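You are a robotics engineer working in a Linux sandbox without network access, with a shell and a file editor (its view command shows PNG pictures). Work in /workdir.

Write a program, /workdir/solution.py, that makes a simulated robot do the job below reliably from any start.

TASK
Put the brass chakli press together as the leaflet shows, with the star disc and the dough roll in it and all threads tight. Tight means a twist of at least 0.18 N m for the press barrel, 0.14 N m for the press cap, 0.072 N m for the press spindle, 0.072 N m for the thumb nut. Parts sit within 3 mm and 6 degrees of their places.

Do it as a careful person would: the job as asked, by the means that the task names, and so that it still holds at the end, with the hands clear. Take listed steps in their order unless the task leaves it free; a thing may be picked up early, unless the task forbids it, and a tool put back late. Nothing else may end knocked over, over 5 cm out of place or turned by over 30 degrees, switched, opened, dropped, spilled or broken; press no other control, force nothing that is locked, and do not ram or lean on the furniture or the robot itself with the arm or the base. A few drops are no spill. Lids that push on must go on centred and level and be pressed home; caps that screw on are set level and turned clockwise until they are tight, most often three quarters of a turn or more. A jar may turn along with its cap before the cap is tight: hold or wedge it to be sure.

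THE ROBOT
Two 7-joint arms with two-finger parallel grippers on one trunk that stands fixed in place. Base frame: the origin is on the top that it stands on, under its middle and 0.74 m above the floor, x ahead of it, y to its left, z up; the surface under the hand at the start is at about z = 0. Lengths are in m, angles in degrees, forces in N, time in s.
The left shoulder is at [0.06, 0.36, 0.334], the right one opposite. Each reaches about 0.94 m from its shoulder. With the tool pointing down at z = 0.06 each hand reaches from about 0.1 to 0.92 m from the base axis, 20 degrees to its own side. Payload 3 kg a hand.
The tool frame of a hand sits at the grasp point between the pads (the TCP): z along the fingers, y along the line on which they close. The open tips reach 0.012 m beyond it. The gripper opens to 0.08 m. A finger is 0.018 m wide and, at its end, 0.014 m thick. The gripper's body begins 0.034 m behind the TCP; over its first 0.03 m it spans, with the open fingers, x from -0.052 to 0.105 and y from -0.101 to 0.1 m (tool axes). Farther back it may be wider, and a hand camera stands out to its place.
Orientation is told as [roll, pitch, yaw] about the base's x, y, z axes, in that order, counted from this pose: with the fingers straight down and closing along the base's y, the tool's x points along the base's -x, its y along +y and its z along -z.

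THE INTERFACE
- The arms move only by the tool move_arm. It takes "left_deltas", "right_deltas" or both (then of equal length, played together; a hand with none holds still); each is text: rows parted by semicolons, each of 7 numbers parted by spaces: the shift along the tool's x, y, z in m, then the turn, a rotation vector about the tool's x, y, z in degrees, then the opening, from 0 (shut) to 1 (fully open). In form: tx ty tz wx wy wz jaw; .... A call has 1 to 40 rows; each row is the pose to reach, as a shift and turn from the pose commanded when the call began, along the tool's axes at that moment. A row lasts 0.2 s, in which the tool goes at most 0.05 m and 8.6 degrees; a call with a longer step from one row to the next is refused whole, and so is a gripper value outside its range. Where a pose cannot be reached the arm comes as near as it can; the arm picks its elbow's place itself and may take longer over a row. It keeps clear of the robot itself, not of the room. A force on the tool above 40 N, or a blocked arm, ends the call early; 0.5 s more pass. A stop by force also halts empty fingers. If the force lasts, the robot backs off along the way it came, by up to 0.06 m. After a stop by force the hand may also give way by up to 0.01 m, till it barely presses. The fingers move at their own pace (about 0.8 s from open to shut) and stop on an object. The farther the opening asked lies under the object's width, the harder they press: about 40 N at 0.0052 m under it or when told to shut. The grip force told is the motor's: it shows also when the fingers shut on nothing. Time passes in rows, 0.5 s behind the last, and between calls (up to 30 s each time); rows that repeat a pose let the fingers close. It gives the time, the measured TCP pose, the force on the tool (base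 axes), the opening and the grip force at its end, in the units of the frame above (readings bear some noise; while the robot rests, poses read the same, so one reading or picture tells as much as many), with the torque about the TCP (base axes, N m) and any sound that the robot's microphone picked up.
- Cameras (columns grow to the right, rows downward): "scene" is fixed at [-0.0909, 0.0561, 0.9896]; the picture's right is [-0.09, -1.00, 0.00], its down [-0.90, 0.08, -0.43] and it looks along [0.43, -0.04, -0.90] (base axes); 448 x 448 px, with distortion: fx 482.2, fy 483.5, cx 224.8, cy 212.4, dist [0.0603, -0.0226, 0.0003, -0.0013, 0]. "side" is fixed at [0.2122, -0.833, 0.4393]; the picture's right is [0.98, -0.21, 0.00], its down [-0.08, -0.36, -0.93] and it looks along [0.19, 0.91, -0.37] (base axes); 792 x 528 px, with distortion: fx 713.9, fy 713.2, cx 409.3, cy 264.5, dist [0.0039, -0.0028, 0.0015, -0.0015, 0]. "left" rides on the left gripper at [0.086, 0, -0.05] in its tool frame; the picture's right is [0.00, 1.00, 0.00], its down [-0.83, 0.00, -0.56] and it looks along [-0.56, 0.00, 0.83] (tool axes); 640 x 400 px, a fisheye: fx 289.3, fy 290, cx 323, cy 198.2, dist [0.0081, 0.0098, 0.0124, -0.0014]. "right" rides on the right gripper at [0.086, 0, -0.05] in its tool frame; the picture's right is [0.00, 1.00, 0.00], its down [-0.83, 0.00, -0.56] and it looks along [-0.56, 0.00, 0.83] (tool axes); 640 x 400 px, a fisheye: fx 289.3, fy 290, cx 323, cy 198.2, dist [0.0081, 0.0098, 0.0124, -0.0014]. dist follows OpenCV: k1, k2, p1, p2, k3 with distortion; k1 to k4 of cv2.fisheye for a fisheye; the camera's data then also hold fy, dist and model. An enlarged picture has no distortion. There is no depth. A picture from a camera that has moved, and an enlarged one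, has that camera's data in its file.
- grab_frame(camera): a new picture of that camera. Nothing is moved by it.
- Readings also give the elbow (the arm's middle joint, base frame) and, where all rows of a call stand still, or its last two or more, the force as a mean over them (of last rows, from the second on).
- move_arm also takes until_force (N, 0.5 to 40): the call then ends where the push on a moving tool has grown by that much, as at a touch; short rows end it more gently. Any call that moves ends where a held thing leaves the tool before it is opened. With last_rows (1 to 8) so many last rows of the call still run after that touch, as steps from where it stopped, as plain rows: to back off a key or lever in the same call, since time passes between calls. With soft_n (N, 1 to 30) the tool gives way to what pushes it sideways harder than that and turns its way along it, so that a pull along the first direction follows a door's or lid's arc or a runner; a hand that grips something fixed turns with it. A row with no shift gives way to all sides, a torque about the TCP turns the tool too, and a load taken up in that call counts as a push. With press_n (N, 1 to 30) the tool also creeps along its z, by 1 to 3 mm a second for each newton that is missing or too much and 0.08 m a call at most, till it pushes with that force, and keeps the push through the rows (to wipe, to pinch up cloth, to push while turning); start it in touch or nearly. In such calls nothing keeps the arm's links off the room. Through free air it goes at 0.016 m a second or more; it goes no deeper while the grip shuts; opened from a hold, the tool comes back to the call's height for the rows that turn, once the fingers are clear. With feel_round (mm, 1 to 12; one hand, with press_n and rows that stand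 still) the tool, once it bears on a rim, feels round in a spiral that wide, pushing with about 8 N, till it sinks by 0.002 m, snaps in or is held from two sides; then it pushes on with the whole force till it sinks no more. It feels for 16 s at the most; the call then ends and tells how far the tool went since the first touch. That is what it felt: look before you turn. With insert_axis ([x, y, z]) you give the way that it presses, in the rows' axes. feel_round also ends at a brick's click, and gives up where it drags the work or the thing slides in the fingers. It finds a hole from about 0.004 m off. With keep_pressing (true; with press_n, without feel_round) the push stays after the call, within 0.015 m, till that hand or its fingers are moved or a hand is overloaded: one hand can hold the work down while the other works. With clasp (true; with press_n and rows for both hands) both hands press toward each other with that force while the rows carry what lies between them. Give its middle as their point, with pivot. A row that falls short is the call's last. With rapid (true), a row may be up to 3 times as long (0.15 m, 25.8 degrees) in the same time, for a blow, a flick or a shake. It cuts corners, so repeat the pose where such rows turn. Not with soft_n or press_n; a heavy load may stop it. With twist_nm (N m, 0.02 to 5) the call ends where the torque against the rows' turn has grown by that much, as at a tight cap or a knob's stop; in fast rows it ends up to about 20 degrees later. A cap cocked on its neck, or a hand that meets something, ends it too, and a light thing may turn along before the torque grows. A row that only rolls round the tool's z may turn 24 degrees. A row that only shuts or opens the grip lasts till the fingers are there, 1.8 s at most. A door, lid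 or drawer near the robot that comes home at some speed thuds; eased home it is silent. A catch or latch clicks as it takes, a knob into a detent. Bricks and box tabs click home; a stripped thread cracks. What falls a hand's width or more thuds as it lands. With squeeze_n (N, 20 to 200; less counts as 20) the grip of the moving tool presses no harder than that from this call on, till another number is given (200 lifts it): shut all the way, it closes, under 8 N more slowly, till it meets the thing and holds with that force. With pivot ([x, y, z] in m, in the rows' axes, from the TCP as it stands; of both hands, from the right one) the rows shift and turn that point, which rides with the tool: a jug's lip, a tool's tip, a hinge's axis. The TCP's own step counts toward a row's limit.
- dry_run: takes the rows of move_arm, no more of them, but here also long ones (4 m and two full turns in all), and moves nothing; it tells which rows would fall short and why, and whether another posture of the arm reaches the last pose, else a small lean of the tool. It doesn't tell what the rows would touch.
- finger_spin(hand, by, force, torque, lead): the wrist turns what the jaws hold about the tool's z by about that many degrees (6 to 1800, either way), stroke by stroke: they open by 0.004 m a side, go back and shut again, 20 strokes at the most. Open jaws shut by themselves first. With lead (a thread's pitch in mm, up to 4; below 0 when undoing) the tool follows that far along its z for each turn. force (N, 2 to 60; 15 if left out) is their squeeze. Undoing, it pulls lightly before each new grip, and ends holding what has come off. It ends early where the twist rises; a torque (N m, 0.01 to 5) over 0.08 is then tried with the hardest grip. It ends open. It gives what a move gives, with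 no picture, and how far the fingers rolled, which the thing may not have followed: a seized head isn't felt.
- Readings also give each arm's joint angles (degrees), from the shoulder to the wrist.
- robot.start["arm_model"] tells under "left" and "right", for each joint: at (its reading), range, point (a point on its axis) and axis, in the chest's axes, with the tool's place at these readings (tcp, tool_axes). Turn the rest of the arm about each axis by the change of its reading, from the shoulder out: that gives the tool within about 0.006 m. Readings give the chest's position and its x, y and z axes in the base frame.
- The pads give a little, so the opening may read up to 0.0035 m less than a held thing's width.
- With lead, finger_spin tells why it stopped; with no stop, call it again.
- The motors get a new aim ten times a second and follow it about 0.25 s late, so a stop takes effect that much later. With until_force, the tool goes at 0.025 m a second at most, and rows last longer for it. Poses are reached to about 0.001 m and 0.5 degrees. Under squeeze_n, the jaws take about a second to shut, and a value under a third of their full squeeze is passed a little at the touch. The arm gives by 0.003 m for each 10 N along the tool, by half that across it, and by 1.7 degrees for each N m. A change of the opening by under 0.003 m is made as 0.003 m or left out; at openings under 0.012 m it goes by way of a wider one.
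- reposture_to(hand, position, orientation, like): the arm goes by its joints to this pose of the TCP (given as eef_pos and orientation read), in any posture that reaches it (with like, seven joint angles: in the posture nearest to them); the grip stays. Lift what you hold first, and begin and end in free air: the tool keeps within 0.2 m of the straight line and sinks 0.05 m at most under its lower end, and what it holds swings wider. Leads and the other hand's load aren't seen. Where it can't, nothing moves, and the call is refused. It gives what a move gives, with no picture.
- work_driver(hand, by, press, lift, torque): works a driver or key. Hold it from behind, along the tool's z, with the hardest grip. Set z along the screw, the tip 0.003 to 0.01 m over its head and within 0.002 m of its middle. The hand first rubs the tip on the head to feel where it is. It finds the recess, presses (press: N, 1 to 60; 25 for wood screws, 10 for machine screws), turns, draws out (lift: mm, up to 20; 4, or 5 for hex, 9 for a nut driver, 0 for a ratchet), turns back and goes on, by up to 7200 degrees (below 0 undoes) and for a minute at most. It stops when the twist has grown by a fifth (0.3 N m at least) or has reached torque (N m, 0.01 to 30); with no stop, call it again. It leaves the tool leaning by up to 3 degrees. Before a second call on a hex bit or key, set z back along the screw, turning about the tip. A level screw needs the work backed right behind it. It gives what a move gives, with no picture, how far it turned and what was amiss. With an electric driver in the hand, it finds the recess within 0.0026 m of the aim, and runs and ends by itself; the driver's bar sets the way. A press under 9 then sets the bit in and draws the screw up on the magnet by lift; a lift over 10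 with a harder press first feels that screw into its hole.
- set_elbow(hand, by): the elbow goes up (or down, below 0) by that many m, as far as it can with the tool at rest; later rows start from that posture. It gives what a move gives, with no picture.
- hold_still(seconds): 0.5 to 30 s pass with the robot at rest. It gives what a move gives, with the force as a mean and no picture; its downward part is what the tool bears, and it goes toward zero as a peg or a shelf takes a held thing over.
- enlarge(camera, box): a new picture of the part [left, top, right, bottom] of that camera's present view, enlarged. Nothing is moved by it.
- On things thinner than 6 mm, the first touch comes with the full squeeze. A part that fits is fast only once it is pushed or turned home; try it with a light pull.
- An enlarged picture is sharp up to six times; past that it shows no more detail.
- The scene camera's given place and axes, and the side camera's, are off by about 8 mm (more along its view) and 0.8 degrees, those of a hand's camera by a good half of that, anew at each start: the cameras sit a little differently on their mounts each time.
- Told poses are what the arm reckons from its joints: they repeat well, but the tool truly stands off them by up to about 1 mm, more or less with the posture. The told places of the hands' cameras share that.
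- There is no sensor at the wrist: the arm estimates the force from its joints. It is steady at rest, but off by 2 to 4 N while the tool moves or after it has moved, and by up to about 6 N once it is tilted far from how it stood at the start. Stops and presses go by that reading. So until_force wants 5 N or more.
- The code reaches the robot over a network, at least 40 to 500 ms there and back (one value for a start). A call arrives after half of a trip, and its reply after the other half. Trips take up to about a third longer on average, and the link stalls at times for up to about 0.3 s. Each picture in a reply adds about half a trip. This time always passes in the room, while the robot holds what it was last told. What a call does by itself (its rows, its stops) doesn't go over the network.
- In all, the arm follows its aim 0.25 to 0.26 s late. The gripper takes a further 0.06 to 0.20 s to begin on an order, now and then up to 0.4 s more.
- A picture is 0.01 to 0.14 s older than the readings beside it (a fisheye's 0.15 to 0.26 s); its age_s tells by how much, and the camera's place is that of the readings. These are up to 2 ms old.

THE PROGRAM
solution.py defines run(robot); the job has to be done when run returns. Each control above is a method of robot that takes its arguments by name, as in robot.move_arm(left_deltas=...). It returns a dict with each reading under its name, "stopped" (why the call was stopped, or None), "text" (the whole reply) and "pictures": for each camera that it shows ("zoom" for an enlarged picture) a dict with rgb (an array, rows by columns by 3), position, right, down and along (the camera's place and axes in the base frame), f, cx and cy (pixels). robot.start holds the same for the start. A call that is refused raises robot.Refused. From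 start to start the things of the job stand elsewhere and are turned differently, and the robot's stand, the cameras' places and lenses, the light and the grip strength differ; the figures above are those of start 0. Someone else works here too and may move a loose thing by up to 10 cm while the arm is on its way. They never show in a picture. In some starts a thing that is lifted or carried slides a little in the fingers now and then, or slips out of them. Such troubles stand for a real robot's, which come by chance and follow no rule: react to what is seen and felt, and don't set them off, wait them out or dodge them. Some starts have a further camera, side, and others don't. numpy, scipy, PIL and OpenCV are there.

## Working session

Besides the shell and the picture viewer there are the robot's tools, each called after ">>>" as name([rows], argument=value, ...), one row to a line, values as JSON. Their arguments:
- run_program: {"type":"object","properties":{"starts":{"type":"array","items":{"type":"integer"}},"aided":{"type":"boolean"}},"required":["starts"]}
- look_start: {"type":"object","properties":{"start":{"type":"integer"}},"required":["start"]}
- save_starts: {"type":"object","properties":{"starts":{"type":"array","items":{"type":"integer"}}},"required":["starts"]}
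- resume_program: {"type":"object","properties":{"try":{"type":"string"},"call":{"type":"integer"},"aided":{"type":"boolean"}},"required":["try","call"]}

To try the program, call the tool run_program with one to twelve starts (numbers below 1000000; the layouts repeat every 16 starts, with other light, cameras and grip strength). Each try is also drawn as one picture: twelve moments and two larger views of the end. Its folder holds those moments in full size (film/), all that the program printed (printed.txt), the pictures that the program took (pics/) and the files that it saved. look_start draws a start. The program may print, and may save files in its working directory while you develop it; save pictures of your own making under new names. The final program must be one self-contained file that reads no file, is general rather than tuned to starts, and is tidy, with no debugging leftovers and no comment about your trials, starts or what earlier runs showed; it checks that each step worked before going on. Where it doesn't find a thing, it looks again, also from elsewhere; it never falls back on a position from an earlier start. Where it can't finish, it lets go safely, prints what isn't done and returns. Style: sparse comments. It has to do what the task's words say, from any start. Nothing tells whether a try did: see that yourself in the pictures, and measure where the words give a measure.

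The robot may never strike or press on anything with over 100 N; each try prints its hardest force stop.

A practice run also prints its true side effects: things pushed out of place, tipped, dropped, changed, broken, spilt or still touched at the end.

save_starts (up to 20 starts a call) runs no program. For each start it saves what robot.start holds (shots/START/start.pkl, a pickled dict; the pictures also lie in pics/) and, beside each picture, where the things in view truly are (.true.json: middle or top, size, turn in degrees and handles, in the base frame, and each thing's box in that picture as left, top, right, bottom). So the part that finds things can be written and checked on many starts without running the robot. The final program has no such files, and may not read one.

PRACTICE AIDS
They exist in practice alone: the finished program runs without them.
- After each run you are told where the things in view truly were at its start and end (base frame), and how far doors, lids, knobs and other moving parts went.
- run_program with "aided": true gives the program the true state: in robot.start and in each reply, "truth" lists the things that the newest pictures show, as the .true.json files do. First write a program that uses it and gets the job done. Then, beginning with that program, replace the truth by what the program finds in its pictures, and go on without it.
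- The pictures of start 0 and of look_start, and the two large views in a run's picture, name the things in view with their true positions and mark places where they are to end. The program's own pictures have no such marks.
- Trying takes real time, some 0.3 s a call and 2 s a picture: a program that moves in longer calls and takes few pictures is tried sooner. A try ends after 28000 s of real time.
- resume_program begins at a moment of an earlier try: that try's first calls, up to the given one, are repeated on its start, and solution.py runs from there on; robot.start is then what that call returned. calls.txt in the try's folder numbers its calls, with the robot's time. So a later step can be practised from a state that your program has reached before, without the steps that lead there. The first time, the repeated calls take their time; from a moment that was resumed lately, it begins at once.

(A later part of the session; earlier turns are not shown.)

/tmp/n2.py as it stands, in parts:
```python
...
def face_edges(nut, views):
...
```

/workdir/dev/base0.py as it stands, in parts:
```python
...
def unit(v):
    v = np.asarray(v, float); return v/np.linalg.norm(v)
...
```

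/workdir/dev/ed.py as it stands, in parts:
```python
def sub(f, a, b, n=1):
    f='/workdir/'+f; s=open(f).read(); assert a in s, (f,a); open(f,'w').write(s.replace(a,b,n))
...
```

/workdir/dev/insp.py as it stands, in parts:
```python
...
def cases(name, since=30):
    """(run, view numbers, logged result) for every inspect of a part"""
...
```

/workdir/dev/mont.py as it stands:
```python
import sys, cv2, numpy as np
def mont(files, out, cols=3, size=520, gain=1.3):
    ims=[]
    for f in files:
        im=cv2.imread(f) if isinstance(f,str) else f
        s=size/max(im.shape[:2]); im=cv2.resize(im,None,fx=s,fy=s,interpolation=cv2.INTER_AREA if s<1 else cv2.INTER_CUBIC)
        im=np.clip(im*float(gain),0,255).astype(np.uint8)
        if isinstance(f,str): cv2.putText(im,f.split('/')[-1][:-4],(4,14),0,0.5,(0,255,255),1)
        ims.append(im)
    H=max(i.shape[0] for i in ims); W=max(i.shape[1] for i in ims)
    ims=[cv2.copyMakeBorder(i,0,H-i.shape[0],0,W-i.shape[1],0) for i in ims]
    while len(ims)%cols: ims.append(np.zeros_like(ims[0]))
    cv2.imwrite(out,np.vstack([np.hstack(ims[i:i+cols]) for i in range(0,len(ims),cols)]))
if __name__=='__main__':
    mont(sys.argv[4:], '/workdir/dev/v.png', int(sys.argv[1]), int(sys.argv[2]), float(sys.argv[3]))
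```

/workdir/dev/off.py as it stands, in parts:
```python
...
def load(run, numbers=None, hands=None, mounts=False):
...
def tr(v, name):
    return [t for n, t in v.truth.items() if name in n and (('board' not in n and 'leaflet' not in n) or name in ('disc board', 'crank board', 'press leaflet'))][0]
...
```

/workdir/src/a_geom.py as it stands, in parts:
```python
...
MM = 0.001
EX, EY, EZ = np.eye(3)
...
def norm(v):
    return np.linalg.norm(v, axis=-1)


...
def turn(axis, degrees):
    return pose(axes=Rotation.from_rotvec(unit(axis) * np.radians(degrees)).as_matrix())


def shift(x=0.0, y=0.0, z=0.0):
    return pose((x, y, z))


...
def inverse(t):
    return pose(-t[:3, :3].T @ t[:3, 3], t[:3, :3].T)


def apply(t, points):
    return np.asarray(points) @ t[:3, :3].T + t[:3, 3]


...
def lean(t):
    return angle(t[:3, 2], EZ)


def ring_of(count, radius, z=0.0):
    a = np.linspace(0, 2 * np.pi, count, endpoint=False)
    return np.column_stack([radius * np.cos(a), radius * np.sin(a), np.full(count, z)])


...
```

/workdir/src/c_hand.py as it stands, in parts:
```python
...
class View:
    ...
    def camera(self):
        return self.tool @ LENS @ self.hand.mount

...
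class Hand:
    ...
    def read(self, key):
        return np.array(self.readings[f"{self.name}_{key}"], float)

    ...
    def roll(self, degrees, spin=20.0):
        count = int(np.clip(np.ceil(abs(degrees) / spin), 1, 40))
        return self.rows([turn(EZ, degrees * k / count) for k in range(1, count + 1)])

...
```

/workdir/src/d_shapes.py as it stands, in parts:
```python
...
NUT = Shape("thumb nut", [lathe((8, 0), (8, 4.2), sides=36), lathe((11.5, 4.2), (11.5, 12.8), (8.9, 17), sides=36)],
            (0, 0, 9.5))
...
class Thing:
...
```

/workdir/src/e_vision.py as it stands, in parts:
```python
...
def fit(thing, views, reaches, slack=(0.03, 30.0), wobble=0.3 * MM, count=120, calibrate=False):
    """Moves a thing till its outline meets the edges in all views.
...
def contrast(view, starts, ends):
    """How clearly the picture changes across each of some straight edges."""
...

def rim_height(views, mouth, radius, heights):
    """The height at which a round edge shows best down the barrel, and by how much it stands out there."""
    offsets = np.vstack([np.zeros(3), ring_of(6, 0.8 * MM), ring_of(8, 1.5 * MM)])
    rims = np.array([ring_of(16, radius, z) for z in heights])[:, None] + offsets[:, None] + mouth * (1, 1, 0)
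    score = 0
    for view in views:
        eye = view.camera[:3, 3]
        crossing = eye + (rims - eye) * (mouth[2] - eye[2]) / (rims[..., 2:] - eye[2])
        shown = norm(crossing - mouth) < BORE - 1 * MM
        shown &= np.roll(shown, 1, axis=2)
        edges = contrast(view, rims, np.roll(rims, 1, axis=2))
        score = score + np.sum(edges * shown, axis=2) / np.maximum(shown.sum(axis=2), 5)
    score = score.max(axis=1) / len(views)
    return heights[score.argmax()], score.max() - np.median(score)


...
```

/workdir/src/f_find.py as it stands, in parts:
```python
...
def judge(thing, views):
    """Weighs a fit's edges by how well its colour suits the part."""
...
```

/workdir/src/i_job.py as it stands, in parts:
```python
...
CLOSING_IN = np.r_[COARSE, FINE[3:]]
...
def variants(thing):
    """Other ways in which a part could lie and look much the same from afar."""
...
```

```bash
cd /workdir && cat src/c_hand.py && cat dev/dbg.py dev/full.py dev/mk.sh dev/sum.sh dev/lg2.sh
```

```text
LENS = pose((0.086, 0, -0.05), np.column_stack([EY, unit((-0.8275, 0, -0.5615)), unit((-0.5615, 0, 0.8275))]))
FULL_GAP = 0.08
PARKED = np.array([20.0, -45.0, 0.0, 105.0, 0.0, 120.0, -45.0])


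@dataclass
class View:
    """An undistorted picture with the tool's pose; the hand knows how its camera sits."""
    rgb: np.ndarray
    f: float
    centre: np.ndarray
    hand: "Hand"
    tool: np.ndarray
    gap: float
    shades: np.ndarray
    others: list = field(default_factory=list)
    maps: dict = field(default_factory=dict)

    @property
    def camera(self):
        return self.tool @ LENS @ self.hand.mount

    def project(self, points, camera=None):
        local = apply(inverse(self.camera if camera is None else camera), points)
        return self.centre + self.f * local[..., :2] / np.maximum(local[..., 2:], 1e-4)

    def inside(self, pixels, border=0):
        size = np.array(self.rgb.shape[1::-1])
        return np.all((pixels >= border) & (pixels <= size - 1 - border), axis=-1)

    def from_tool(self):
        back = inverse(self.tool)
        return replace(self, tool=np.eye(4), shades=self.shades[:0], others=[t.moved(back) for t in self.others])


class Hand:
    """One arm with its gripper and camera. All hands share the newest readings."""

    def __init__(self, robot, name, readings):
        self.robot, self.name, self.readings = robot, name, readings
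        start = robot.start
        chest = pose(start["chest position"], np.array(start["chest axes"]).T)
        self.arm = Kinematics(start["arm_model"][name], chest)
        self.lens = {key: start["pictures"][name][key] for key in ("f", "cx", "cy")}
        self.picture_size = np.array(start["pictures"][name]["rgb"].shape[1::-1])
        self.side = np.sign(self.arm.shoulder[1])
        self.mount = np.eye(4)
        self.colours = None
        self.opening = min(FULL_GAP, self.gap)
        self.load = None
        self.pick = None
        self.sunk = 0.0
        self.idle_twists = []
        self.other = None

    def read(self, key):
        return np.array(self.readings[f"{self.name}_{key}"], float)

    @property
    def tool(self):
        axes = Rotation.from_euler("xyz", self.read("orientation"), degrees=True).as_matrix()
        return pose(self.read("eef_pos"), axes @ TOOL_DOWN)

    @property
    def joints(self):
        return self.read("joint angles")

    @property
    def winding(self):
        """How far the wrist is rolled clockwise from the middle of its range."""
        return (self.joints[6] - self.arm.easy[6]) * self.arm.roll_sign

    def wound(self, winding):
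        return np.append(self.joints[:6], self.arm.easy[6] + winding * self.arm.roll_sign)

    @property
    def yaw(self):
        return heading(self.tool @ pose(axes=TOOL_DOWN))

    @property
    def held(self):
        return self.load.moved(self.tool)

    @property
    def gap(self):
        return float(self.read("finger_gap"))

    @property
    def roll_torque(self):
        return float(self.read("wrist_torque") @ self.tool[:3, 2])

    def call(self, control, **arguments):
        try:
            reply = getattr(self.robot, control)(**arguments)
        except self.robot.Refused as refusal:
            raise Refusal(f"{control} was refused: {refusal}") from refusal
        if "time" in reply:
            self.readings.update(reply)
        if self.load and (self.gap < 0.004 or "left the tool" in (reply.get("stopped") or "")):
            load, self.load = self.load, None
            self.rest(1.0)
            if self.gap > 0.004 and self.read("grip_force") > 0.4:
                self.load = load
            raise Trouble(f"the {load.shape.name} slipped {'in' if self.load else 'out of'} the hand")
        return reply

    def text(self, steps):
        rows = [(*t[:3, 3], *np.degrees(rotvec(t[:3, :3])), self.opening / FULL_GAP) for t in steps]
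        return {f"{self.name}_deltas": "; ".join(" ".join(f"{v:.5f}" for v in row) for row in rows)}

    def rows(self, steps, **options):
        """Runs steps given in the tool's own frame; tells why they were stopped, if they were."""
        return self.call("move_arm", **self.text(steps), **options)["stopped"]

    def step(self, change, pace=0.025, spin=7.0, **options):
        degrees = np.degrees(norm(rotvec(change[:3, :3])))
        count = int(np.clip(np.ceil(max(norm(change[:3, 3]) / pace, degrees / spin)), 1, 40))
        return self.rows([blend(np.eye(4), change, k / count) for k in range(1, count + 1)], **options)

    def move(self, goal, **options):
        return self.step(inverse(self.tool) @ goal, **options)

    def creep(self, goal, force=8.0):
        """Goes straight to the goal, mending its course on the way; tells whether a touch stopped it."""
        for short, pace in ((9 * MM, 5 * MM), (3 * MM, 2 * MM), (0.0, 1.5 * MM)):
            way = goal[:3, 3] - self.tool[:3, 3]
            if short == 0 or norm(way) > short + 2 * MM:
                if self.move(pose(-short * unit(way)) @ goal, pace=pace, spin=2.0, until_force=force):
                    return True
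        return False

    def roll(self, degrees, spin=20.0):
        count = int(np.clip(np.ceil(abs(degrees) / spin), 1, 40))
        return self.rows([turn(EZ, degrees * k / count) for k in range(1, count + 1)])

    def strain(self, steps, push):
        """Runs steps under a push along the tool, giving way sideways so that nothing is tipped."""
        self.sunk = push * 0.4 * MM
        stopped = self.rows(steps, press_n=push, soft_n=2)
        if stopped:
            raise Trouble(f"the {self.name} hand was stopped: {stopped}")

    def rest(self, seconds=0.5):
        self.call("hold_still", seconds=seconds)

    def jaws(self, opening):
        self.opening = float(np.clip(opening, 0, FULL_GAP))
        self.rows([np.eye(4)])

    def grasp(self, width):
        self.jaws(0.0)
        if self.gap > width:
            self.rest()
        if abs(self.gap - width + 0.001) > 0.004:
            raise Trouble(f"the {self.name} hand missed its grip")

    def hug(self, width):
        """Closes on something soft till it presses with a newton or two."""
        for under in (3.3, 6.4):
            self.jaws(width - under * MM)
            forces = []
            for _ in range(3):
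                self.rest()
                forces.append(self.read("grip_force"))
            if np.mean(forces[1:]) > 0.7:
                return
        raise Trouble(f"the {self.name} hand missed its grip")

    def release(self, spare):
        """Opens the jaws; after a push the arm's aim lies too deep, so it is drawn back as well."""
        self.load = None
        self.jaws(self.gap + spare)
        if self.sunk:
            self.rows([shift(z=-self.sunk - 4 * MM)])
            self.sunk = 0.0

    def repose(self, joints, splits=2):
        """Goes straight by the joints, in halves where the tool would swing wide or the whole is refused."""
        tools = self.arm.forward(np.linspace(self.joints, joints, 21))
        places, goal = tools[:, :3, 3], tools[-1]
        astray = norm(places - np.linspace(places[0], places[-1], 21)).max()
        if astray < 0.16 and places[:, 2].min() > places[[0, -1], 2].min() - 0.035:
            angles = Rotation.from_matrix(goal[:3, :3] @ TOOL_DOWN).as_euler("xyz", degrees=True)
            try:
                stopped = self.call("reposture_to", hand=self.name, position=goal[:3, 3].tolist(),
                                    orientation=angles.tolist(), like=np.asarray(joints).tolist())["stopped"]
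            except Refusal:
                if not splits:
                    raise
                splits -= 1
            else:
                if stopped:
                    raise Trouble(f"the {self.name} arm was stopped: {stopped}")
                return
        self.repose((self.joints + joints) / 2, splits)
        self.repose(joints, splits)

    def look(self, points, margin, others=()):
        """Takes an enlarged picture of some points and a margin round them."""
        local = apply(inverse(self.tool @ LENS @ self.mount), np.atleast_2d(points))
        pixels = self.lens["f"] * np.arctan2(norm(local[:, :2]), local[:, 2])[:, None] * unit(local[:, :2])
        extra = self.lens["f"] * np.arctan2(margin, norm(local))[:, None]
        low, high = (pixels - extra).min(axis=0), (pixels + extra).max(axis=0)
        middle = (low + high) / 2 + (self.lens["cx"], self.lens["cy"])
        half = np.clip((high - low).max() / 2, 45, self.picture_size[1] / 2)
        middle = np.clip(middle, half, self.picture_size - half)
        box = [int(v) for v in (*(middle - half), *(middle + half))]
        shot = self.call("enlarge", camera=self.name, box=box)["pictures"]["zoom"]
        shades = np.vstack([hand.bulk(hand.joints) for hand in (self, self.other)])
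        others = [*others, self.held] if self.load else list(others)
        return View(shot["rgb"], shot["f"], np.array([shot["cx"], shot["cy"]]), self, self.tool, self.gap, shades, others)

    def bulk(self, joints):
        return np.vstack([np.column_stack([self.arm.balls(joints)[0], self.arm.radii]), self.arm.column])


# ---- development helpers (not part of the final program)
import pickle, time, os, sys
np.set_printoptions(precision=4, suppress=True, linewidth=220)
TRUTH = {}
CALLS = [0]
VIEWS = [0]
_call = Hand.call
def _logged(self, control, **a):
    CALLS[0] += 1
    try:
        r = _call(self, control, **a)
    except Trouble as e:
        log('   #%d %s REFUSED %s like %s now %s' % (CALLS[0], control, e, np.round(a.get('like', 0)), state(self))); raise
    for t in r.get('truth', []): TRUTH[t['name']] = t
    if control not in ('enlarge', 'dry_run'):
        opts = {k: v for k, v in a.items() if not k.endswith('deltas') and k not in ('hand', 'position', 'orientation', 'like')}
        last = [v.split('; ') for k, v in a.items() if k.endswith('deltas')]
        last = '%d rows to %s' % (len(last[0]), ' '.join('%g' % round(float(x), 4 if i < 3 else 2) for i, x in enumerate(last[0][-1].split()))) if last else ''
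        log('   #%d %s %s %s -> %s' % (CALLS[0], control, last, opts or '', state(self, r)), quiet=True)
    elif control == 'dry_run':
        log('   #%d dry_run %s' % (CALLS[0], r['text']), quiet=True)
    return r
Hand.call = _logged
_STD = ('eef_pos', 'orientation', 'contact_force', 'wrist_torque', 'finger_gap', 'grip_force', 'joint angles', 'elbow', 'mean force')
def state(h, r=None):
    L = h.readings; n = h.name
    extra = {k: v for k, v in (r or {}).items() if not k.endswith(_STD) and not k.startswith('chest') and 'joints allow' not in k and k not in ('time', 'text', 'truth', 'pictures', 'stopped')}
    extra = {k: str(v)[:150] for k, v in extra.items() if not k.startswith(('head pan', 'stopped', 'stops so', 'taken'))}
    return '%s t%.1f p%s o%s F%s Tz%.2f gap%.4f g%.1f q%s %s %s' % (n[0], L['time'], L[n+'_eef_pos'], L[n+'_orientation'], L[n+'_contact_force'], h.roll_torque, h.gap, L[n+'_grip_force'], [round(a) for a in L[n+'_joint angles']], ('STOP ' + L['stopped'].replace('the commanded pose', 'cmd')[8:120]) if L['stopped'] else '', extra or '')
def log(*a, quiet=True):
    with open('log.txt', 'a') as f: print(*a, file=f)
    if not quiet: print(*a)
_look = Hand.look
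def _saved_look(self, *a, **k):
    v = _look(self, *a, **k); VIEWS[0] += 1; v.number = VIEWS[0]
    pickle.dump(dict(rgb=cv2.imencode('.png', v.rgb)[1], f=v.f, centre=v.centre, hand=self.name, mount=self.mount, tool=v.tool, gap=v.gap, shades=v.shades, others=[(t.shape.name, t.where) for t in v.others], colours=self.colours, joints=self.joints, truth=dict(TRUTH), call=CALLS[0]), open('v%03d.pkl' % VIEWS[0], 'wb'))
    log('   #%d view %d' % (CALLS[0], VIEWS[0]))
    return v
Hand.look = _saved_look
def truth(name):
    return [t for n, t in TRUTH.items() if name in n and 'board' not in n and 'leaflet' not in n][0]
def make_hands(robot):
    for t in robot.start.get('truth', []): TRUTH[t['name']] = t
    readings = dict(robot.start)
    L, R = Hand(robot, 'left', readings), Hand(robot, 'right', readings)
    L.other, R.other = R, L
    return L, R
def best_q(h, T):
    q, s = h.arm.postures([T]); i = s[0].argmin()
    return q[0, i] if np.isfinite(s[0, i]) else None
SHAPES = {s.name: s for s in (RING, DISC, SPARE, BARREL, DOUGH, PISTON, CAP, SPINDLE, CRANK, NUT, BOARD, HOLDER, PEDESTAL, LEAFLET)}
def desc(t):
    return '%-10s foot %s lean %.1f axis %s head %.1f q %.2f' % (t.shape.name, np.round(t.where[:3, 3]*1000, 1), lean(t.where), np.round(t.where[:3, 2], 3), heading(t.where), t.quality)
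def _pack(t): return None if t is None else (t.shape.name, t.where.copy(), t.quality)
def _unpack(p): return None if p is None else Thing(SHAPES[p[0]], p[1], p[2])
def checkpoint(job, name):
    job.hands[0].rest(); r = job.room
    d = dict(call=CALLS[0], views=VIEWS[0], busy=job.busy and job.busy.name, leaflet=_pack(r.leaflet), truth=dict(TRUTH),
             lists={k: [_pack(t) for t in getattr(r, k)] for k in ('boards', 'stands', 'things', 'press')},
             extra={k: v for k, v in vars(job).items() if k not in ('hands', 'room', 'busy')},
             hands=[dict(idle=h.idle_twists, mount=h.mount, colours=h.colours, opening=h.opening, load=_pack(h.load), arm=vars(h.arm), lens=h.lens, picture_size=h.picture_size, side=h.side) for h in job.hands])
    pickle.dump(d, open('state_%s.pkl' % name, 'wb')); log('CHECKPOINT', name, 'call', CALLS[0], 't', job.hands[0].readings['time'])
def restore(robot, run, name):
    d = pickle.load(open('/workdir/runs/%s/state_%s.pkl' % (run, name), 'rb'))
    job = Builder.__new__(Builder); readings = dict(robot.start); job.hands = []
    for n, hd in zip(HANDS, d['hands']):
        h = Hand.__new__(Hand); vars(h).update(hd); h.sunk = 0.0; h.pick = None; h.idle_twists = hd.get('idle', []); h.robot, h.name, h.readings, h.load = robot, n, readings, _unpack(hd['load'])
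        arm = Kinematics.__new__(Kinematics); vars(arm).update(hd['arm']); arm.link_of, arm.centres, arm.radii = arm._link_balls(); h.arm = arm; job.hands.append(h)
    job.hands[0].other, job.hands[1].other = job.hands[::-1]
    job.room = Room(job.hands); job.room.leaflet = _unpack(d['leaflet']); vars(job).update(d['extra'])
    for k, v in d['lists'].items(): setattr(job.room, k, [_unpack(p) for p in v])
    job.busy = job.hands[HANDS.index(d['busy'])]; CALLS[0], VIEWS[0] = d['call'], d['views']; TRUTH.update(d['truth'])
    return job
def _trace(cls, name):
    f = getattr(cls, name)
    def g(self, *a, **k):
        t0 = time.process_time(); log('>> %s %s' % (name, ' '.join(getattr(getattr(x, 'shape', None), 'name', '') or getattr(x, 'name', '') for x in a)))
        try: r = f(self, *a, **k)
        except Trouble as e: log('<< %s TROUBLE %s' % (name, e)); raise
        out = [x for x in (r if isinstance(r, tuple) else (r,)) if isinstance(x, (Thing, Pick))]
        if name == 'feel_twist': log('TWIST P%d n%d %.3f' % (a[1], len(r), np.mean(r)))
        if name == 'measure_load': out = [a[0].load]
        if name == 'take_stock': out = self.room.things
        log('<< %s %.1fs %s' % (name, time.process_time()-t0, ('\n      ' if len(out) > 2 else ' | ').join(desc(x) if isinstance(x, Thing) else 'pick %s cost %.1f around %d slant %d open %.0f' % (x.hand.name, x.cost, x.grip.around, x.grip.slant, x.opening*1000) for x in out)))
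        return r
    setattr(cls, name, g)
for _c in (Scout, Porter, Builder):
    for _n in [n for n, f in vars(_c).items() if callable(f) and n not in ('__init__', 'known', 'note', 'forget', 'holding', 'press_top', 'place_press', 'views_from', 'close_views', 'axis', 'foot', 'work_points', 'lower', 'fresh_hold', 'wind_back', 'recentre')]: _trace(_c, _n)
_fit = fit
def fit(thing, views, *a, **k):
    r = _fit(thing, views, *a, **k)
    if sys._getframe(1).f_code.co_name not in ('refit', 'find_furniture', 'locate_press', '<genexpr>', '<listcomp>'): log('      fit(%s) %s' % (sys._getframe(1).f_code.co_name, desc(r)))
    return r
def tell(h, *names):
    h.call('grab_frame', camera='scene') if 0 else h.look(h.tool[:3, 3] - (0, 0, 0.03), 0.07)
    for n in names:
        t = truth(n); log('  truth', {k: v for k, v in t.items() if k not in ('size', 'box')}, quiet=False)
def truths():
    out = []
    for n, t in TRUTH.items():
        if 'board' in n or 'leaflet' in n or 'tilt' not in t: continue
        out.append('%s %s t%s z%s' % (n.replace('press ', ''), [round(1000*x) for x in t['centre'][:2]], t['tilt'], [round(1000*x) for x in t['foot_top_z']]))
    return ' | '.join(out)
_complete, _begin, _recover = Builder.complete, Builder.begin, Builder.recover
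def complete(self, step):
    _complete(self, step); checkpoint(self, step.shape.name.split()[0]); log('TRUTH', truths())
def begin(self):
    _begin(self); checkpoint(self, 'known'); log('TRUTH', truths())
def recover(self, step):
    log('TRUTH', truths()); return _recover(self, step)
Builder.complete, Builder.begin, Builder.recover = complete, begin, recover
def resume(robot, run, name):
    builder = restore(robot, run, name)
    try:
        for step in STEPS[len(builder.room.press) - 1:]: builder.complete(step)
        print('The press is together')
    except Trouble as trouble: print('Stopped', trouble)
    builder.finish()
#!/bin/bash
cd /workdir; cat src/*.py dev/dbg.py "$@" > solution.py; python3 -m py_compile solution.py && date
#!/bin/bash
# sum.sh RUN... : one screen per run
for r in "$@"; do echo "== $r"; grep -h "TWIST\|TROUBLE\|CHECKPOINT\|<< examine\|STOP.*force on the tool.*above\|sound" /workdir/runs/$r/log.txt | sed 's/axis \[[^]]*\]//; s/  */ /g' | awk '/TROUBLE/{k=$0; sub(/^<< [a-z_]* /,"",k); if(k==last) next; last=k} !/TROUBLE/{last=""} {print}' | cut -c1-150; done
#!/bin/bash
# lg2.sh RUN from to width : compact log between two patterns
sed -n "/$2/,/$3/p" /workdir/runs/$1/log.txt | grep -v "view [0-9]*$\|hold_still\|^>> \|<< \(likely_hand\|wind_for\|at_home\|back_off\|fetch [0-9]\|put_on\|aim [0-9]\)\|fit(measure" | sed "s/axis \[[^]]*\]//; s/  */ /g; s/ q\[[^]]*\]//; s/move_arm //; s/Tz[-0-9.]* //; s/{'until_force': \([0-9]*\).0}/uf\1/; s/(the readings are from after the stop)//" | cut -c1-${4:-170}
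```

```bash
cd /workdir && cat dev/ed.py && cat dev/off.py | head -60 && cat src/f_find.py
```

```text
def sub(f, a, b, n=1):
    f='/workdir/'+f; s=open(f).read(); assert a in s, (f,a); open(f,'w').write(s.replace(a,b,n))
def cut(f, a, b, new):
    f='/workdir/'+f; s=open(f).read(); i=s.index(a); j=s.index(b,i) if b else len(s); open(f,'w').write(s[:i]+new+s[j:])
# offline helpers: load the sources and saved views
import glob, pickle, time, sys, types
for _f in sorted(glob.glob('/workdir/src/*.py')): exec(compile(open(_f).read(), _f, 'exec'))
sys.path.insert(0, '/workdir/dev')
from mont import mont
np.set_printoptions(precision=4, suppress=True, linewidth=220)
SHAPES = {s.name: s for s in (RING, DISC, SPARE, BARREL, DOUGH, PISTON, CAP, SPINDLE, CRANK, NUT, BOARD, HOLDER, PEDESTAL, LEAFLET)}
class FakeHand:
    def __init__(s, name): s.name = name; s.mount = np.eye(4); s.bias = 0.0
def load(run, numbers=None, hands=None, mounts=False):
    hands = hands or {h: FakeHand(h) for h in HANDS}; out = []
    files = sorted(glob.glob(f'/workdir/runs/{run}/v[0-9]*.pkl')) if numbers is None else [f'/workdir/runs/{run}/v{n:03d}.pkl' for n in numbers]
    for f in files:
        d = pickle.load(open(f, 'rb'))
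        if mounts: hands[d['hand']].mount = d['mount']; hands[d['hand']].colours = d.get('colours')
        v = View(cv2.imdecode(d['rgb'], 1), d['f'], d['centre'], hands[d['hand']], d['tool'], d['gap'], d['shades'], [Thing(SHAPES[n], w) for n, w in d.get('others', [])])
        v.truth = d['truth']; v.joints = d['joints']; out.append(v)
    return out, hands
def tr(v, name):
    return [t for n, t in v.truth.items() if name in n and (('board' not in n and 'leaflet' not in n) or name in ('disc board', 'crank board', 'press leaflet'))][0]
def draw(v, things, edges=True, crop=None, scale=1, gain=1.4):
    im = cv2.resize(np.clip(v.rgb[:, :, ::-1]*gain, 0, 255).astype(np.uint8), None, fx=scale, fy=scale, interpolation=cv2.INTER_CUBIC)
    for t in things:
        X, px, n = outline(t.shape, t.where, v, v.camera, 200, masks(v, t.shape))
        if not len(X): continue
        for p in px: cv2.circle(im, tuple(np.int32(((p+0.5)*scale-0.5)*8)), 4, (255, 255, 0), -1, cv2.LINE_AA, 3)
        if edges:
            e, c = find_edges(v, t.shape.tint, px, n, 6)
            for p, k in zip(px+e[:, None]*n, c):
                if k > 0.2: cv2.circle(im, tuple(np.int32(((p+0.5)*scale-0.5)*8)), 4, (255, 0, 255), -1, cv2.LINE_AA, 3)
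    return im
def add_columns(V):
    col = np.array([(0.06, y, z, 0.078) for y in (0.36, -0.36) for z in np.arange(0, 0.36, 0.04)])
    for v in V: v.shades = np.vstack([v.shades, col])
def desc(t):
    return '%-10s mid %s lean %.1f axis %s head %.1f q %.2f' % (t.shape.name, np.round(t.middle*1000, 1), lean(t.where), np.round(t.where[:3, 2], 3), heading(t.where), t.quality)


# ---------------------------------------------------------------- finding things in wide views

class Plan:
    """The table top seen from above, as a grid on which the views vote."""

    def __init__(self, views, low, high, cell):
        self.views, self.low, self.cell = views, np.array(low), cell
        axes = [np.arange(a, b, cell) for a, b in zip(low, high)]
        self.grid = np.stack(np.meshgrid(*axes, indexing="ij"), axis=-1)
        self.layers, self.sights = {}, {}
        self.unexplained = [np.full(view.rgb.shape[:2], 255, np.uint8) for view in views]

    def sight(self, z):
        """For each view, the cells that it sees at this height and their pixels."""
        if z not in self.sights:
            points = np.column_stack([self.grid.reshape(-1, 2), np.full(self.grid[..., 0].size, z)])
            self.sights[z] = []
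            for view in self.views:
                pixels = view.project(points)
                seen = view.inside(pixels, 1)
                seen[seen] = ~hidden(view, points[seen])
                self.sights[z].append((seen, pixels[seen]))
        return self.sights[z]

    def layer(self, tint, z):
        """How well the views agree that the tint fills each cell at this height."""
        if (tint, z) not in self.layers:
            total, count = np.zeros((2, self.grid[..., 0].size))
            for view, unexplained, (seen, pixels) in zip(self.views, self.unexplained, self.sight(z)):
                weight = sample(unexplained, pixels)
                total[seen] += weight * sample(likeness(view, tint), pixels)
                count[seen] += weight
            agreed = (total / np.maximum(count, 1)) ** 3 * (count > min(2, len(self.views)) - 0.5)
            self.layers[tint, z] = agreed.reshape(self.grid.shape[:2]).astype(np.float32)
        return self.layers[tint, z]

    def explain(self, things):
        """Takes known things out of the views, so that smaller ones stand out."""
        self.layers.clear()
        for view, unexplained in zip(self.views, self.unexplained):
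            for piece in (apply(thing.where, piece) for thing in things for piece in thing.shape.pieces):
                if np.all((piece - view.camera[:3, 3]) @ view.camera[:3, 2] > 0.02):
                    corners = cv2.convexHull(np.int32(np.round(view.project(piece))))
                    cv2.fillConvexPoly(unexplained, corners, 0)
                    cv2.polylines(unexplained, [corners], True, 0, 4)

    def match(self, shape, where, heights, tint, band):
        """For each cell, how well a shape set there is filled inside and free around."""
        n = int(np.ceil((norm(apply(where, shape.points)[:, :2]).max() + band) / self.cell))
        patch = np.stack(np.meshgrid(*[np.arange(-n, n + 1) * self.cell] * 2, indexing="ij"), axis=-1)
        score, inner, outer = [], 0, 0
        for z in heights:
            local = apply(inverse(where), np.dstack([patch, np.full(patch.shape[:2], z)]))
            filled = shape.distance(local, shape.bright) < 0.3 * self.cell
            if shape.bore:
                filled &= norm(local[..., :2]) > 0.019
            around = cv2.distanceTransform(np.uint8(~filled), cv2.DIST_L2, 3) * self.cell
            free = (around > 1.1 * self.cell) & (around < band + self.cell)
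            score.append((self.layer(tint, z), filled, free))
            inner, outer = inner + filled.sum(), outer + free.sum()
        return sum(cv2.filter2D(layer, -1, np.float32(filled / max(inner, 1) - 0.8 * free / max(outer, 1)),
                                borderType=cv2.BORDER_CONSTANT) for layer, filled, free in score)

    def peaks(self, scores, poses, count, apart):
        best, which = np.max(scores, axis=0), np.argmax(scores, axis=0)
        found = []
        for _ in range(count):
            cell = np.unravel_index(best.argmax(), best.shape)
            if best[cell] < 0.12:
                break
            found.append((best[cell], shift(*self.grid[cell]) @ poses[which[cell]]))
            best[norm(self.grid - self.grid[cell]) < apart] = -1
        return found


FLAT = ((0.03, 0.03, 0.0005), (0.05, 0.05, 10))


def find_furniture(views):
    """The leaflet on its easel and the two boards."""
    plan = Plan(views, (0.05, -0.55), (0.75, 0.6), 6 * MM)
    poses = [turn(EZ, yaw) for yaw in range(-30, 31, 3)]
    found = plan.peaks([plan.match(LEAFLET, p, [0.002], "bare", 0.02) for p in poses], poses, 2, 0.05)
    leaflets = [fit(Thing(LEAFLET, where), views, 2 * COARSE, FLAT, 1 * MM) for _, where in found]
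    if not leaflets:
        raise Trouble("the leaflet is not in sight")
    leaflet = max(leaflets, key=lambda t: t.quality)
    plan.explain([leaflet])
    poses = [turn(EZ, yaw) for yaw in range(-90, 90, 5)]
    scores = [plan.match(BOARD, p, [0.006], "bare", 0.015) for p in poses]
    boards = [max((fit(Thing(BOARD, where @ turn(EZ, yaw)), views, 1.5 * COARSE, FLAT, 1 * MM) for yaw in (0, 90)),
                  key=lambda t: t.quality) for _, where in plan.peaks(scores, poses, 2, 0.2)]
    return leaflet, boards


def ground(boards, points, inset=0.0):
    """The height of whatever flat top lies under the points."""
    points = np.array(points, float)
    points[..., 2] = BOARD.height / 2
    over = [np.zeros(points.shape[:-1], bool)] + [board.distance(points) < -inset for board in boards]
    return BOARD.height * np.any(over, axis=0)


def airborne(boards, thing):
    return np.min(thing.points[:, 2] - ground(boards, thing.points, 0.003))


def filling(thing, views, tint):
    """The mean likeness of a tint inside a thing's silhouette."""
    inner = np.vstack([p[::7] * 0.75 + 0.25 * p.mean(axis=0) for p in thing.shape.pieces[:thing.shape.bright]])
    if thing.shape.bore:
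        inner[:, :2] = unit(inner[:, :2]) * 0.025
    points = apply(thing.where, inner)
    values = []
    for view in views:
        pixels = view.project(points)
        seen = view.inside(pixels) & ~hidden(view, points)
        for cover in masks(view, thing.shape):
            seen &= outside(pixels, *cover) > 0
        values += list(sample(likeness(view, tint), pixels[seen]))
    return np.mean(values) if values else 0.0


def judge(thing, views):
    """Weighs a fit's edges by how well its colour suits the part."""
    suits = ramp(filling(thing, views, thing.shape.tint), 0.2, 0.8)
    if thing.shape is CRANK:
        knob = Thing(KNOB, thing.where)
        suits *= 0.5 + 0.5 * ramp(filling(knob, views, "knob") - 0.3 * filling(knob, views, "white"), 0.0, 0.25)
    return replace(thing, quality=thing.quality * suits)


def candidates(plan, shape, boards, count=3):
    """Fits of a part at the likeliest places, for each way in which it can rest."""
    found = []
    rests = shape.rests()
    lifts = [0.004] * len(rests)
    if shape is DISC:
        rests, lifts = [rests[0]] * 2, [0.004, BOARD.height + PEDESTAL.height]
    if shape is SPINDLE:
        lifts[0] = BOARD.height
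    for rest, lift in zip(rests, lifts):
        on_axis = shape.turned and abs(rest[2, 2]) > 0.99
        poses = [shift(z=lift) @ turn(EZ, yaw) @ rest for yaw in ([0] if on_axis else range(0, 360, 15))]
        top = apply(poses[0], np.vstack(shape.pieces[:shape.bright]))[:, 2].max()
        heights = [z for z in (0.005, 0.011, 0.017, 0.023, 0.032, 0.044, 0.06, 0.08, 0.1) if lift < z < top]
        if shape is SPINDLE and on_axis:
            heights = [z for z in heights if z > 0.05]
        scores = [plan.match(shape, p, heights, shape.tint, 0.006) for p in poses]
        peaks = plan.peaks(scores, poses, count + 2 * (shape is DISC) + on_axis, 0.025)
        for score, where in peaks:
            if score > 0.5 * peaks[0][0]:
                thing = Thing(shape, where)
                ways = [thing] + [thing.turned(EZ, 180)] * (shape is CRANK)
                found += [refit(way, plan.views, boards) for way in ways]
    return found


def refit(thing, views, boards):
    near = sorted(views, key=lambda v: norm(v.camera[:3, 3] - thing.middle))
    near = [v for v in near if v.inside(v.project(thing.middle), 5) and not hidden(v, thing.middle[None])[0]][:4]
    thing = judge(fit(thing, near, COARSE, (0.01, 15), 0.7 * MM, 60), near)
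    air = airborne(boards, thing)
    afloat = abs(air) > 0.005 and not (thing.shape is DISC and abs(air - PEDESTAL.height) < 0.004)
    return replace(thing, quality=thing.quality * (0.5 if afloat else 1) * (len(near) > 1))


def overlap(a, b):
    """How deep two things stand in each other."""
    if norm(a.middle - b.middle) > a.shape.reach + b.shape.reach:
        return 0.0
    if norm(a.middle - b.middle) < 0.014:
        return np.inf
    return -min(x.distance(np.vstack([apply(y.where, y.shape.points[::5]), y.middle])).min() for x, y in ((a, b), (b, a)))


def choose(found, wanted, known=()):
    """The best fits that do not stand in each other, as many of each shape as wanted."""
    chosen = []
    for thing in sorted(found, key=lambda t: -t.quality * t.shape.reach ** 0.15):
        room = wanted.count(thing.shape) > sum(t.shape is thing.shape for t in chosen)
        if room and thing.quality > 0.25 and all(overlap(thing, t) < 0.004 for t in [*chosen, *known]):
            chosen.append(thing)
    return chosen
```

```bash
cd /workdir && cat > /tmp/e1.py <<'EOF'
exec(open('/workdir/dev/ed.py').read())
sub('src/e_vision.py', '''def rim_height(views''', '''def face_edges(nut, views):
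    """How clearly the rims of the nut's flat top, or of its neck and hole, show where they should."""
    offsets = np.vstack([np.zeros(3), ring_of(6, 0.4 * MM), ring_of(8, 0.8 * MM)])[:, None]
    found = []
    for view in views:
        facing = unit(apply(inverse(nut.where), view.camera[:3, 3]))[2]
        if abs(facing) > 0.25:
            circles = [(8.9, 17)] if facing > 0 else [(8, 0), (4.2, 0)]
            rims = [apply(nut.where, ring_of(16, r * MM, z * MM) + offsets) for r, z in circles]
            edges = np.sort(np.hstack([contrast(view, rim, np.roll(rim, 1, axis=1)) for rim in rims]), axis=1)
            found.append(edges[:, :edges.shape[1] // 2].mean(axis=1).max())
    return np.mean(found) if found else 0.3


def rim_height(views''')
EOF
python3 /tmp/e1.py
cat > /tmp/n3.py <<'EOF'
exec(open('/workdir/dev/insp.py').read().split("if __name__")[0])
seen=set()
rng=np.random.default_rng(1)
for run,nums,res in cases('thumb nut'):
    V,H=load(run,nums,mounts=True)
    if not V[1].truth or res is None: continue
    t=tr(V[1],'thumb nut'); key=(run,tuple(t['centre']))
    if key in seen and abs(res[1]-t['tilt'])<6: continue
    seen.add(key)
    ground_z=0.008 if t['centre'][2]>0.014 else 0.0
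    rests=NUT.rests()
    th=Thing(NUT, shift(t['centre'][0]+rng.normal()*0.0015,t['centre'][1]+rng.normal()*0.0015,ground_z+rng.normal()*0.002)@turn(EZ,rng.uniform(0,360))@rests[rng.integers(len(rests))])
    t0=time.time()
    free=[judge(fit(x,V,CLOSING_IN,(0.01,20)),V) for x in variants(th)]
    con=[judge(fit(x,V,CLOSING_IN,(0.01,(0.05,0.05,20))),V) for x in variants(th)[1:]]
    key=lambda f:f.quality+face_edges(f,V)
    out=[]
    for name,S in (('free',free),('con',con),('both',free+con)):
        b=max(S,key=key); out.append('%s %3.0f q%.2f k%.2f d%.1f %s'%(name,lean(b.where),b.quality,key(b),1000*norm((b.middle-t['centre'])[:2]),'ok ' if abs(lean(b.where)-t['tilt'])<6 else 'BAD'))
    print(run[:3],nums[0],'true',t['tilt'],' | '.join(out),'%.1fs'%(time.time()-t0))
EOF
python3 /tmp/n3.py
```

```text
032 136 true 0 free   1 q0.86 k1.31 d0.2 ok  | con   0 q0.86 k1.27 d0.2 ok  | both   1 q0.86 k1.31 d0.2 ok  2.3s
036 96 true 90 free  92 q0.94 k1.31 d0.7 ok  | con  90 q0.98 k1.52 d1.0 ok  | both  90 q0.98 k1.52 d1.0 ok  2.5s
048 107 true 0 free   1 q0.96 k1.36 d0.4 ok  | con   0 q0.95 k1.55 d0.4 ok  | both   0 q0.95 k1.55 d0.4 ok  2.1s
048 87 true 90 free  91 q0.97 k1.63 d0.5 ok  | con  90 q0.96 k1.62 d0.5 ok  | both  91 q0.97 k1.63 d0.5 ok  2.1s
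048 91 true 90 free  91 q0.79 k1.29 d1.2 ok  | con  90 q0.80 k1.31 d1.1 ok  | both  90 q0.80 k1.31 d1.1 ok  2.0s
048 95 true 0 free   1 q0.87 k1.35 d0.1 ok  | con   0 q0.87 k1.37 d0.1 ok  | both   0 q0.87 k1.37 d0.1 ok  1.6s
053 157 true 0 free   2 q0.87 k1.28 d0.4 ok  | con   0 q0.88 k1.28 d0.4 ok  | both   2 q0.87 k1.28 d0.4 ok  1.5s
053 92 true 90 free  92 q0.95 k1.38 d0.6 ok  | con  90 q0.96 k1.51 d0.9 ok  | both  90 q0.96 k1.51 d0.9 ok  1.6s
053 98 true 90 free  90 q0.92 k1.41 d1.2 ok  | con  90 q0.93 k1.45 d1.2 ok  | both  90 q0.93 k1.45 d1.2 ok  1.5s
053 104 true 0 free  13 q0.78 k1.07 d1.2 BAD | con   0 q0.77 k1.09 d1.2 ok  | both   0 q0.77 k1.09 d1.2 ok  1.9s
053 108 true 90 free  86 q0.81 k1.14 d1.5 ok  | con  90 q0.70 k1.13 d1.3 ok  | both  86 q0.81 k1.14 d1.5 ok  1.9s
053 112 true 0 free  13 q0.82 k1.04 d0.2 BAD | con   0 q0.69 k1.11 d0.6 ok  | both   0 q0.69 k1.11 d0.6 ok  1.6s
053 122 true 90 free  88 q0.92 k1.42 d1.3 ok  | con  90 q0.88 k1.38 d1.3 ok  | both  88 q0.92 k1.42 d1.3 ok  1.6s
053 126 true 0 free  40 q0.76 k1.04 d1.3 BAD | con   0 q0.72 k1.06 d0.7 ok  | both   0 q0.72 k1.06 d0.7 ok  1.7s
053 138 true 0 free   0 q0.86 k1.22 d0.4 ok  | con   0 q0.86 k1.29 d0.5 ok  | both   0 q0.86 k1.29 d0.5 ok  1.5s
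053 106 true 90 free  90 q0.95 k1.60 d1.4 ok  | con  90 q0.95 k1.59 d1.4 ok  | both  90 q0.95 k1.60 d1.4 ok  1.6s
053 110 true 90 free  85 q0.92 k1.24 d1.4 ok  | con  90 q0.96 k1.38 d1.0 ok  | both  90 q0.96 k1.38 d1.0 ok  1.6s
053 116 true 0 free   1 q0.86 k1.29 d0.2 ok  | con   0 q0.88 k1.30 d0.2 ok  | both   0 q0.88 k1.30 d0.2 ok  1.6s
053 148 true 90 free  90 q0.92 k1.58 d1.1 ok  | con  90 q0.93 k1.58 d1.1 ok  | both  90 q0.92 k1.58 d1.1 ok  1.6s
053 152 true 90 free  90 q0.74 k1.36 d1.1 ok  | con  90 q0.77 k1.34 d1.0 ok  | both  90 q0.74 k1.36 d1.1 ok  1.5s
053 156 true 0 free   1 q0.87 k1.29 d0.7 ok  | con   0 q0.86 k1.27 d0.7 ok  | both   1 q0.87 k1.29 d0.7 ok  1.7s
053 158 true 0 free   1 q0.84 k1.25 d0.3 ok  | con   0 q0.85 k1.24 d0.3 ok  | both   1 q0.84 k1.25 d0.3 ok  1.4s
053 167 true 180 free 176 q0.53 k0.96 d1.0 ok  | con 180 q0.53 k1.02 d1.0 ok  | both 180 q0.53 k1.02 d1.0 ok  1.5s
053 171 true 90 free  88 q0.79 k1.19 d0.8 ok  | con  90 q0.78 k1.32 d0.5 ok  | both  90 q0.78 k1.32 d0.5 ok  1.5s
053 175 true 0 free   2 q0.86 k1.41 d0.6 ok  | con   0 q0.85 k1.44 d0.6 ok  | both   0 q0.85 k1.44 d0.6 ok  1.5s
054 25 true 90 free  90 q0.97 k1.56 d0.9 ok  | con  90 q0.97 k1.55 d0.9 ok  | both  90 q0.97 k1.56 d0.9 ok  1.8s
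054 32 true 90 free  89 q1.00 k1.64 d1.0 ok  | con  90 q0.99 k1.60 d1.0 ok  | both  89 q1.00 k1.64 d1.0 ok  1.8s
054 39 true 0 free  67 q0.83 k1.08 d0.9 BAD | con   0 q0.71 k1.06 d0.5 ok  | both  67 q0.83 k1.08 d0.9 BAD 2.1s
054 48 true 0 free  80 q0.82 k1.05 d0.4 BAD | con   0 q0.74 k1.05 d0.5 ok  | both   0 q0.74 k1.05 d0.5 ok  3.2s
054 55 true 51 free  50 q0.94 k1.43 d0.5 ok  | con  50 q0.94 k1.44 d0.5 ok  | both  50 q0.94 k1.44 d0.5 ok  3.0s
054 62 true 51 free  50 q0.88 k1.55 d1.3 ok  | con  50 q0.87 k1.51 d1.3 ok  | both  50 q0.88 k1.55 d1.3 ok  3.0s
054 69 true 0 free  76 q0.82 k1.06 d0.9 BAD | con   0 q0.69 k1.03 d0.6 ok  | both  76 q0.82 k1.06 d0.9 BAD 3.0s
054 76 true 51 free  50 q0.83 k1.31 d1.1 ok  | con  50 q0.82 k1.29 d1.1 ok  | both  50 q0.83 k1.31 d1.1 ok  3.1s
054 25 true 90 free  90 q0.97 k1.61 d1.4 ok  | con  90 q0.97 k1.62 d1.4 ok  | both  90 q0.97 k1.62 d1.4 ok  2.9s
054 32 true 90 free  90 q0.98 k1.64 d1.2 ok  | con  90 q0.94 k1.60 d1.2 ok  | both  90 q0.98 k1.64 d1.2 ok  2.8s
054 39 true 0 free   1 q0.97 k1.40 d0.2 ok  | con   0 q0.96 k1.41 d0.2 ok  | both   0 q0.96 k1.41 d0.2 ok  2.7s
```

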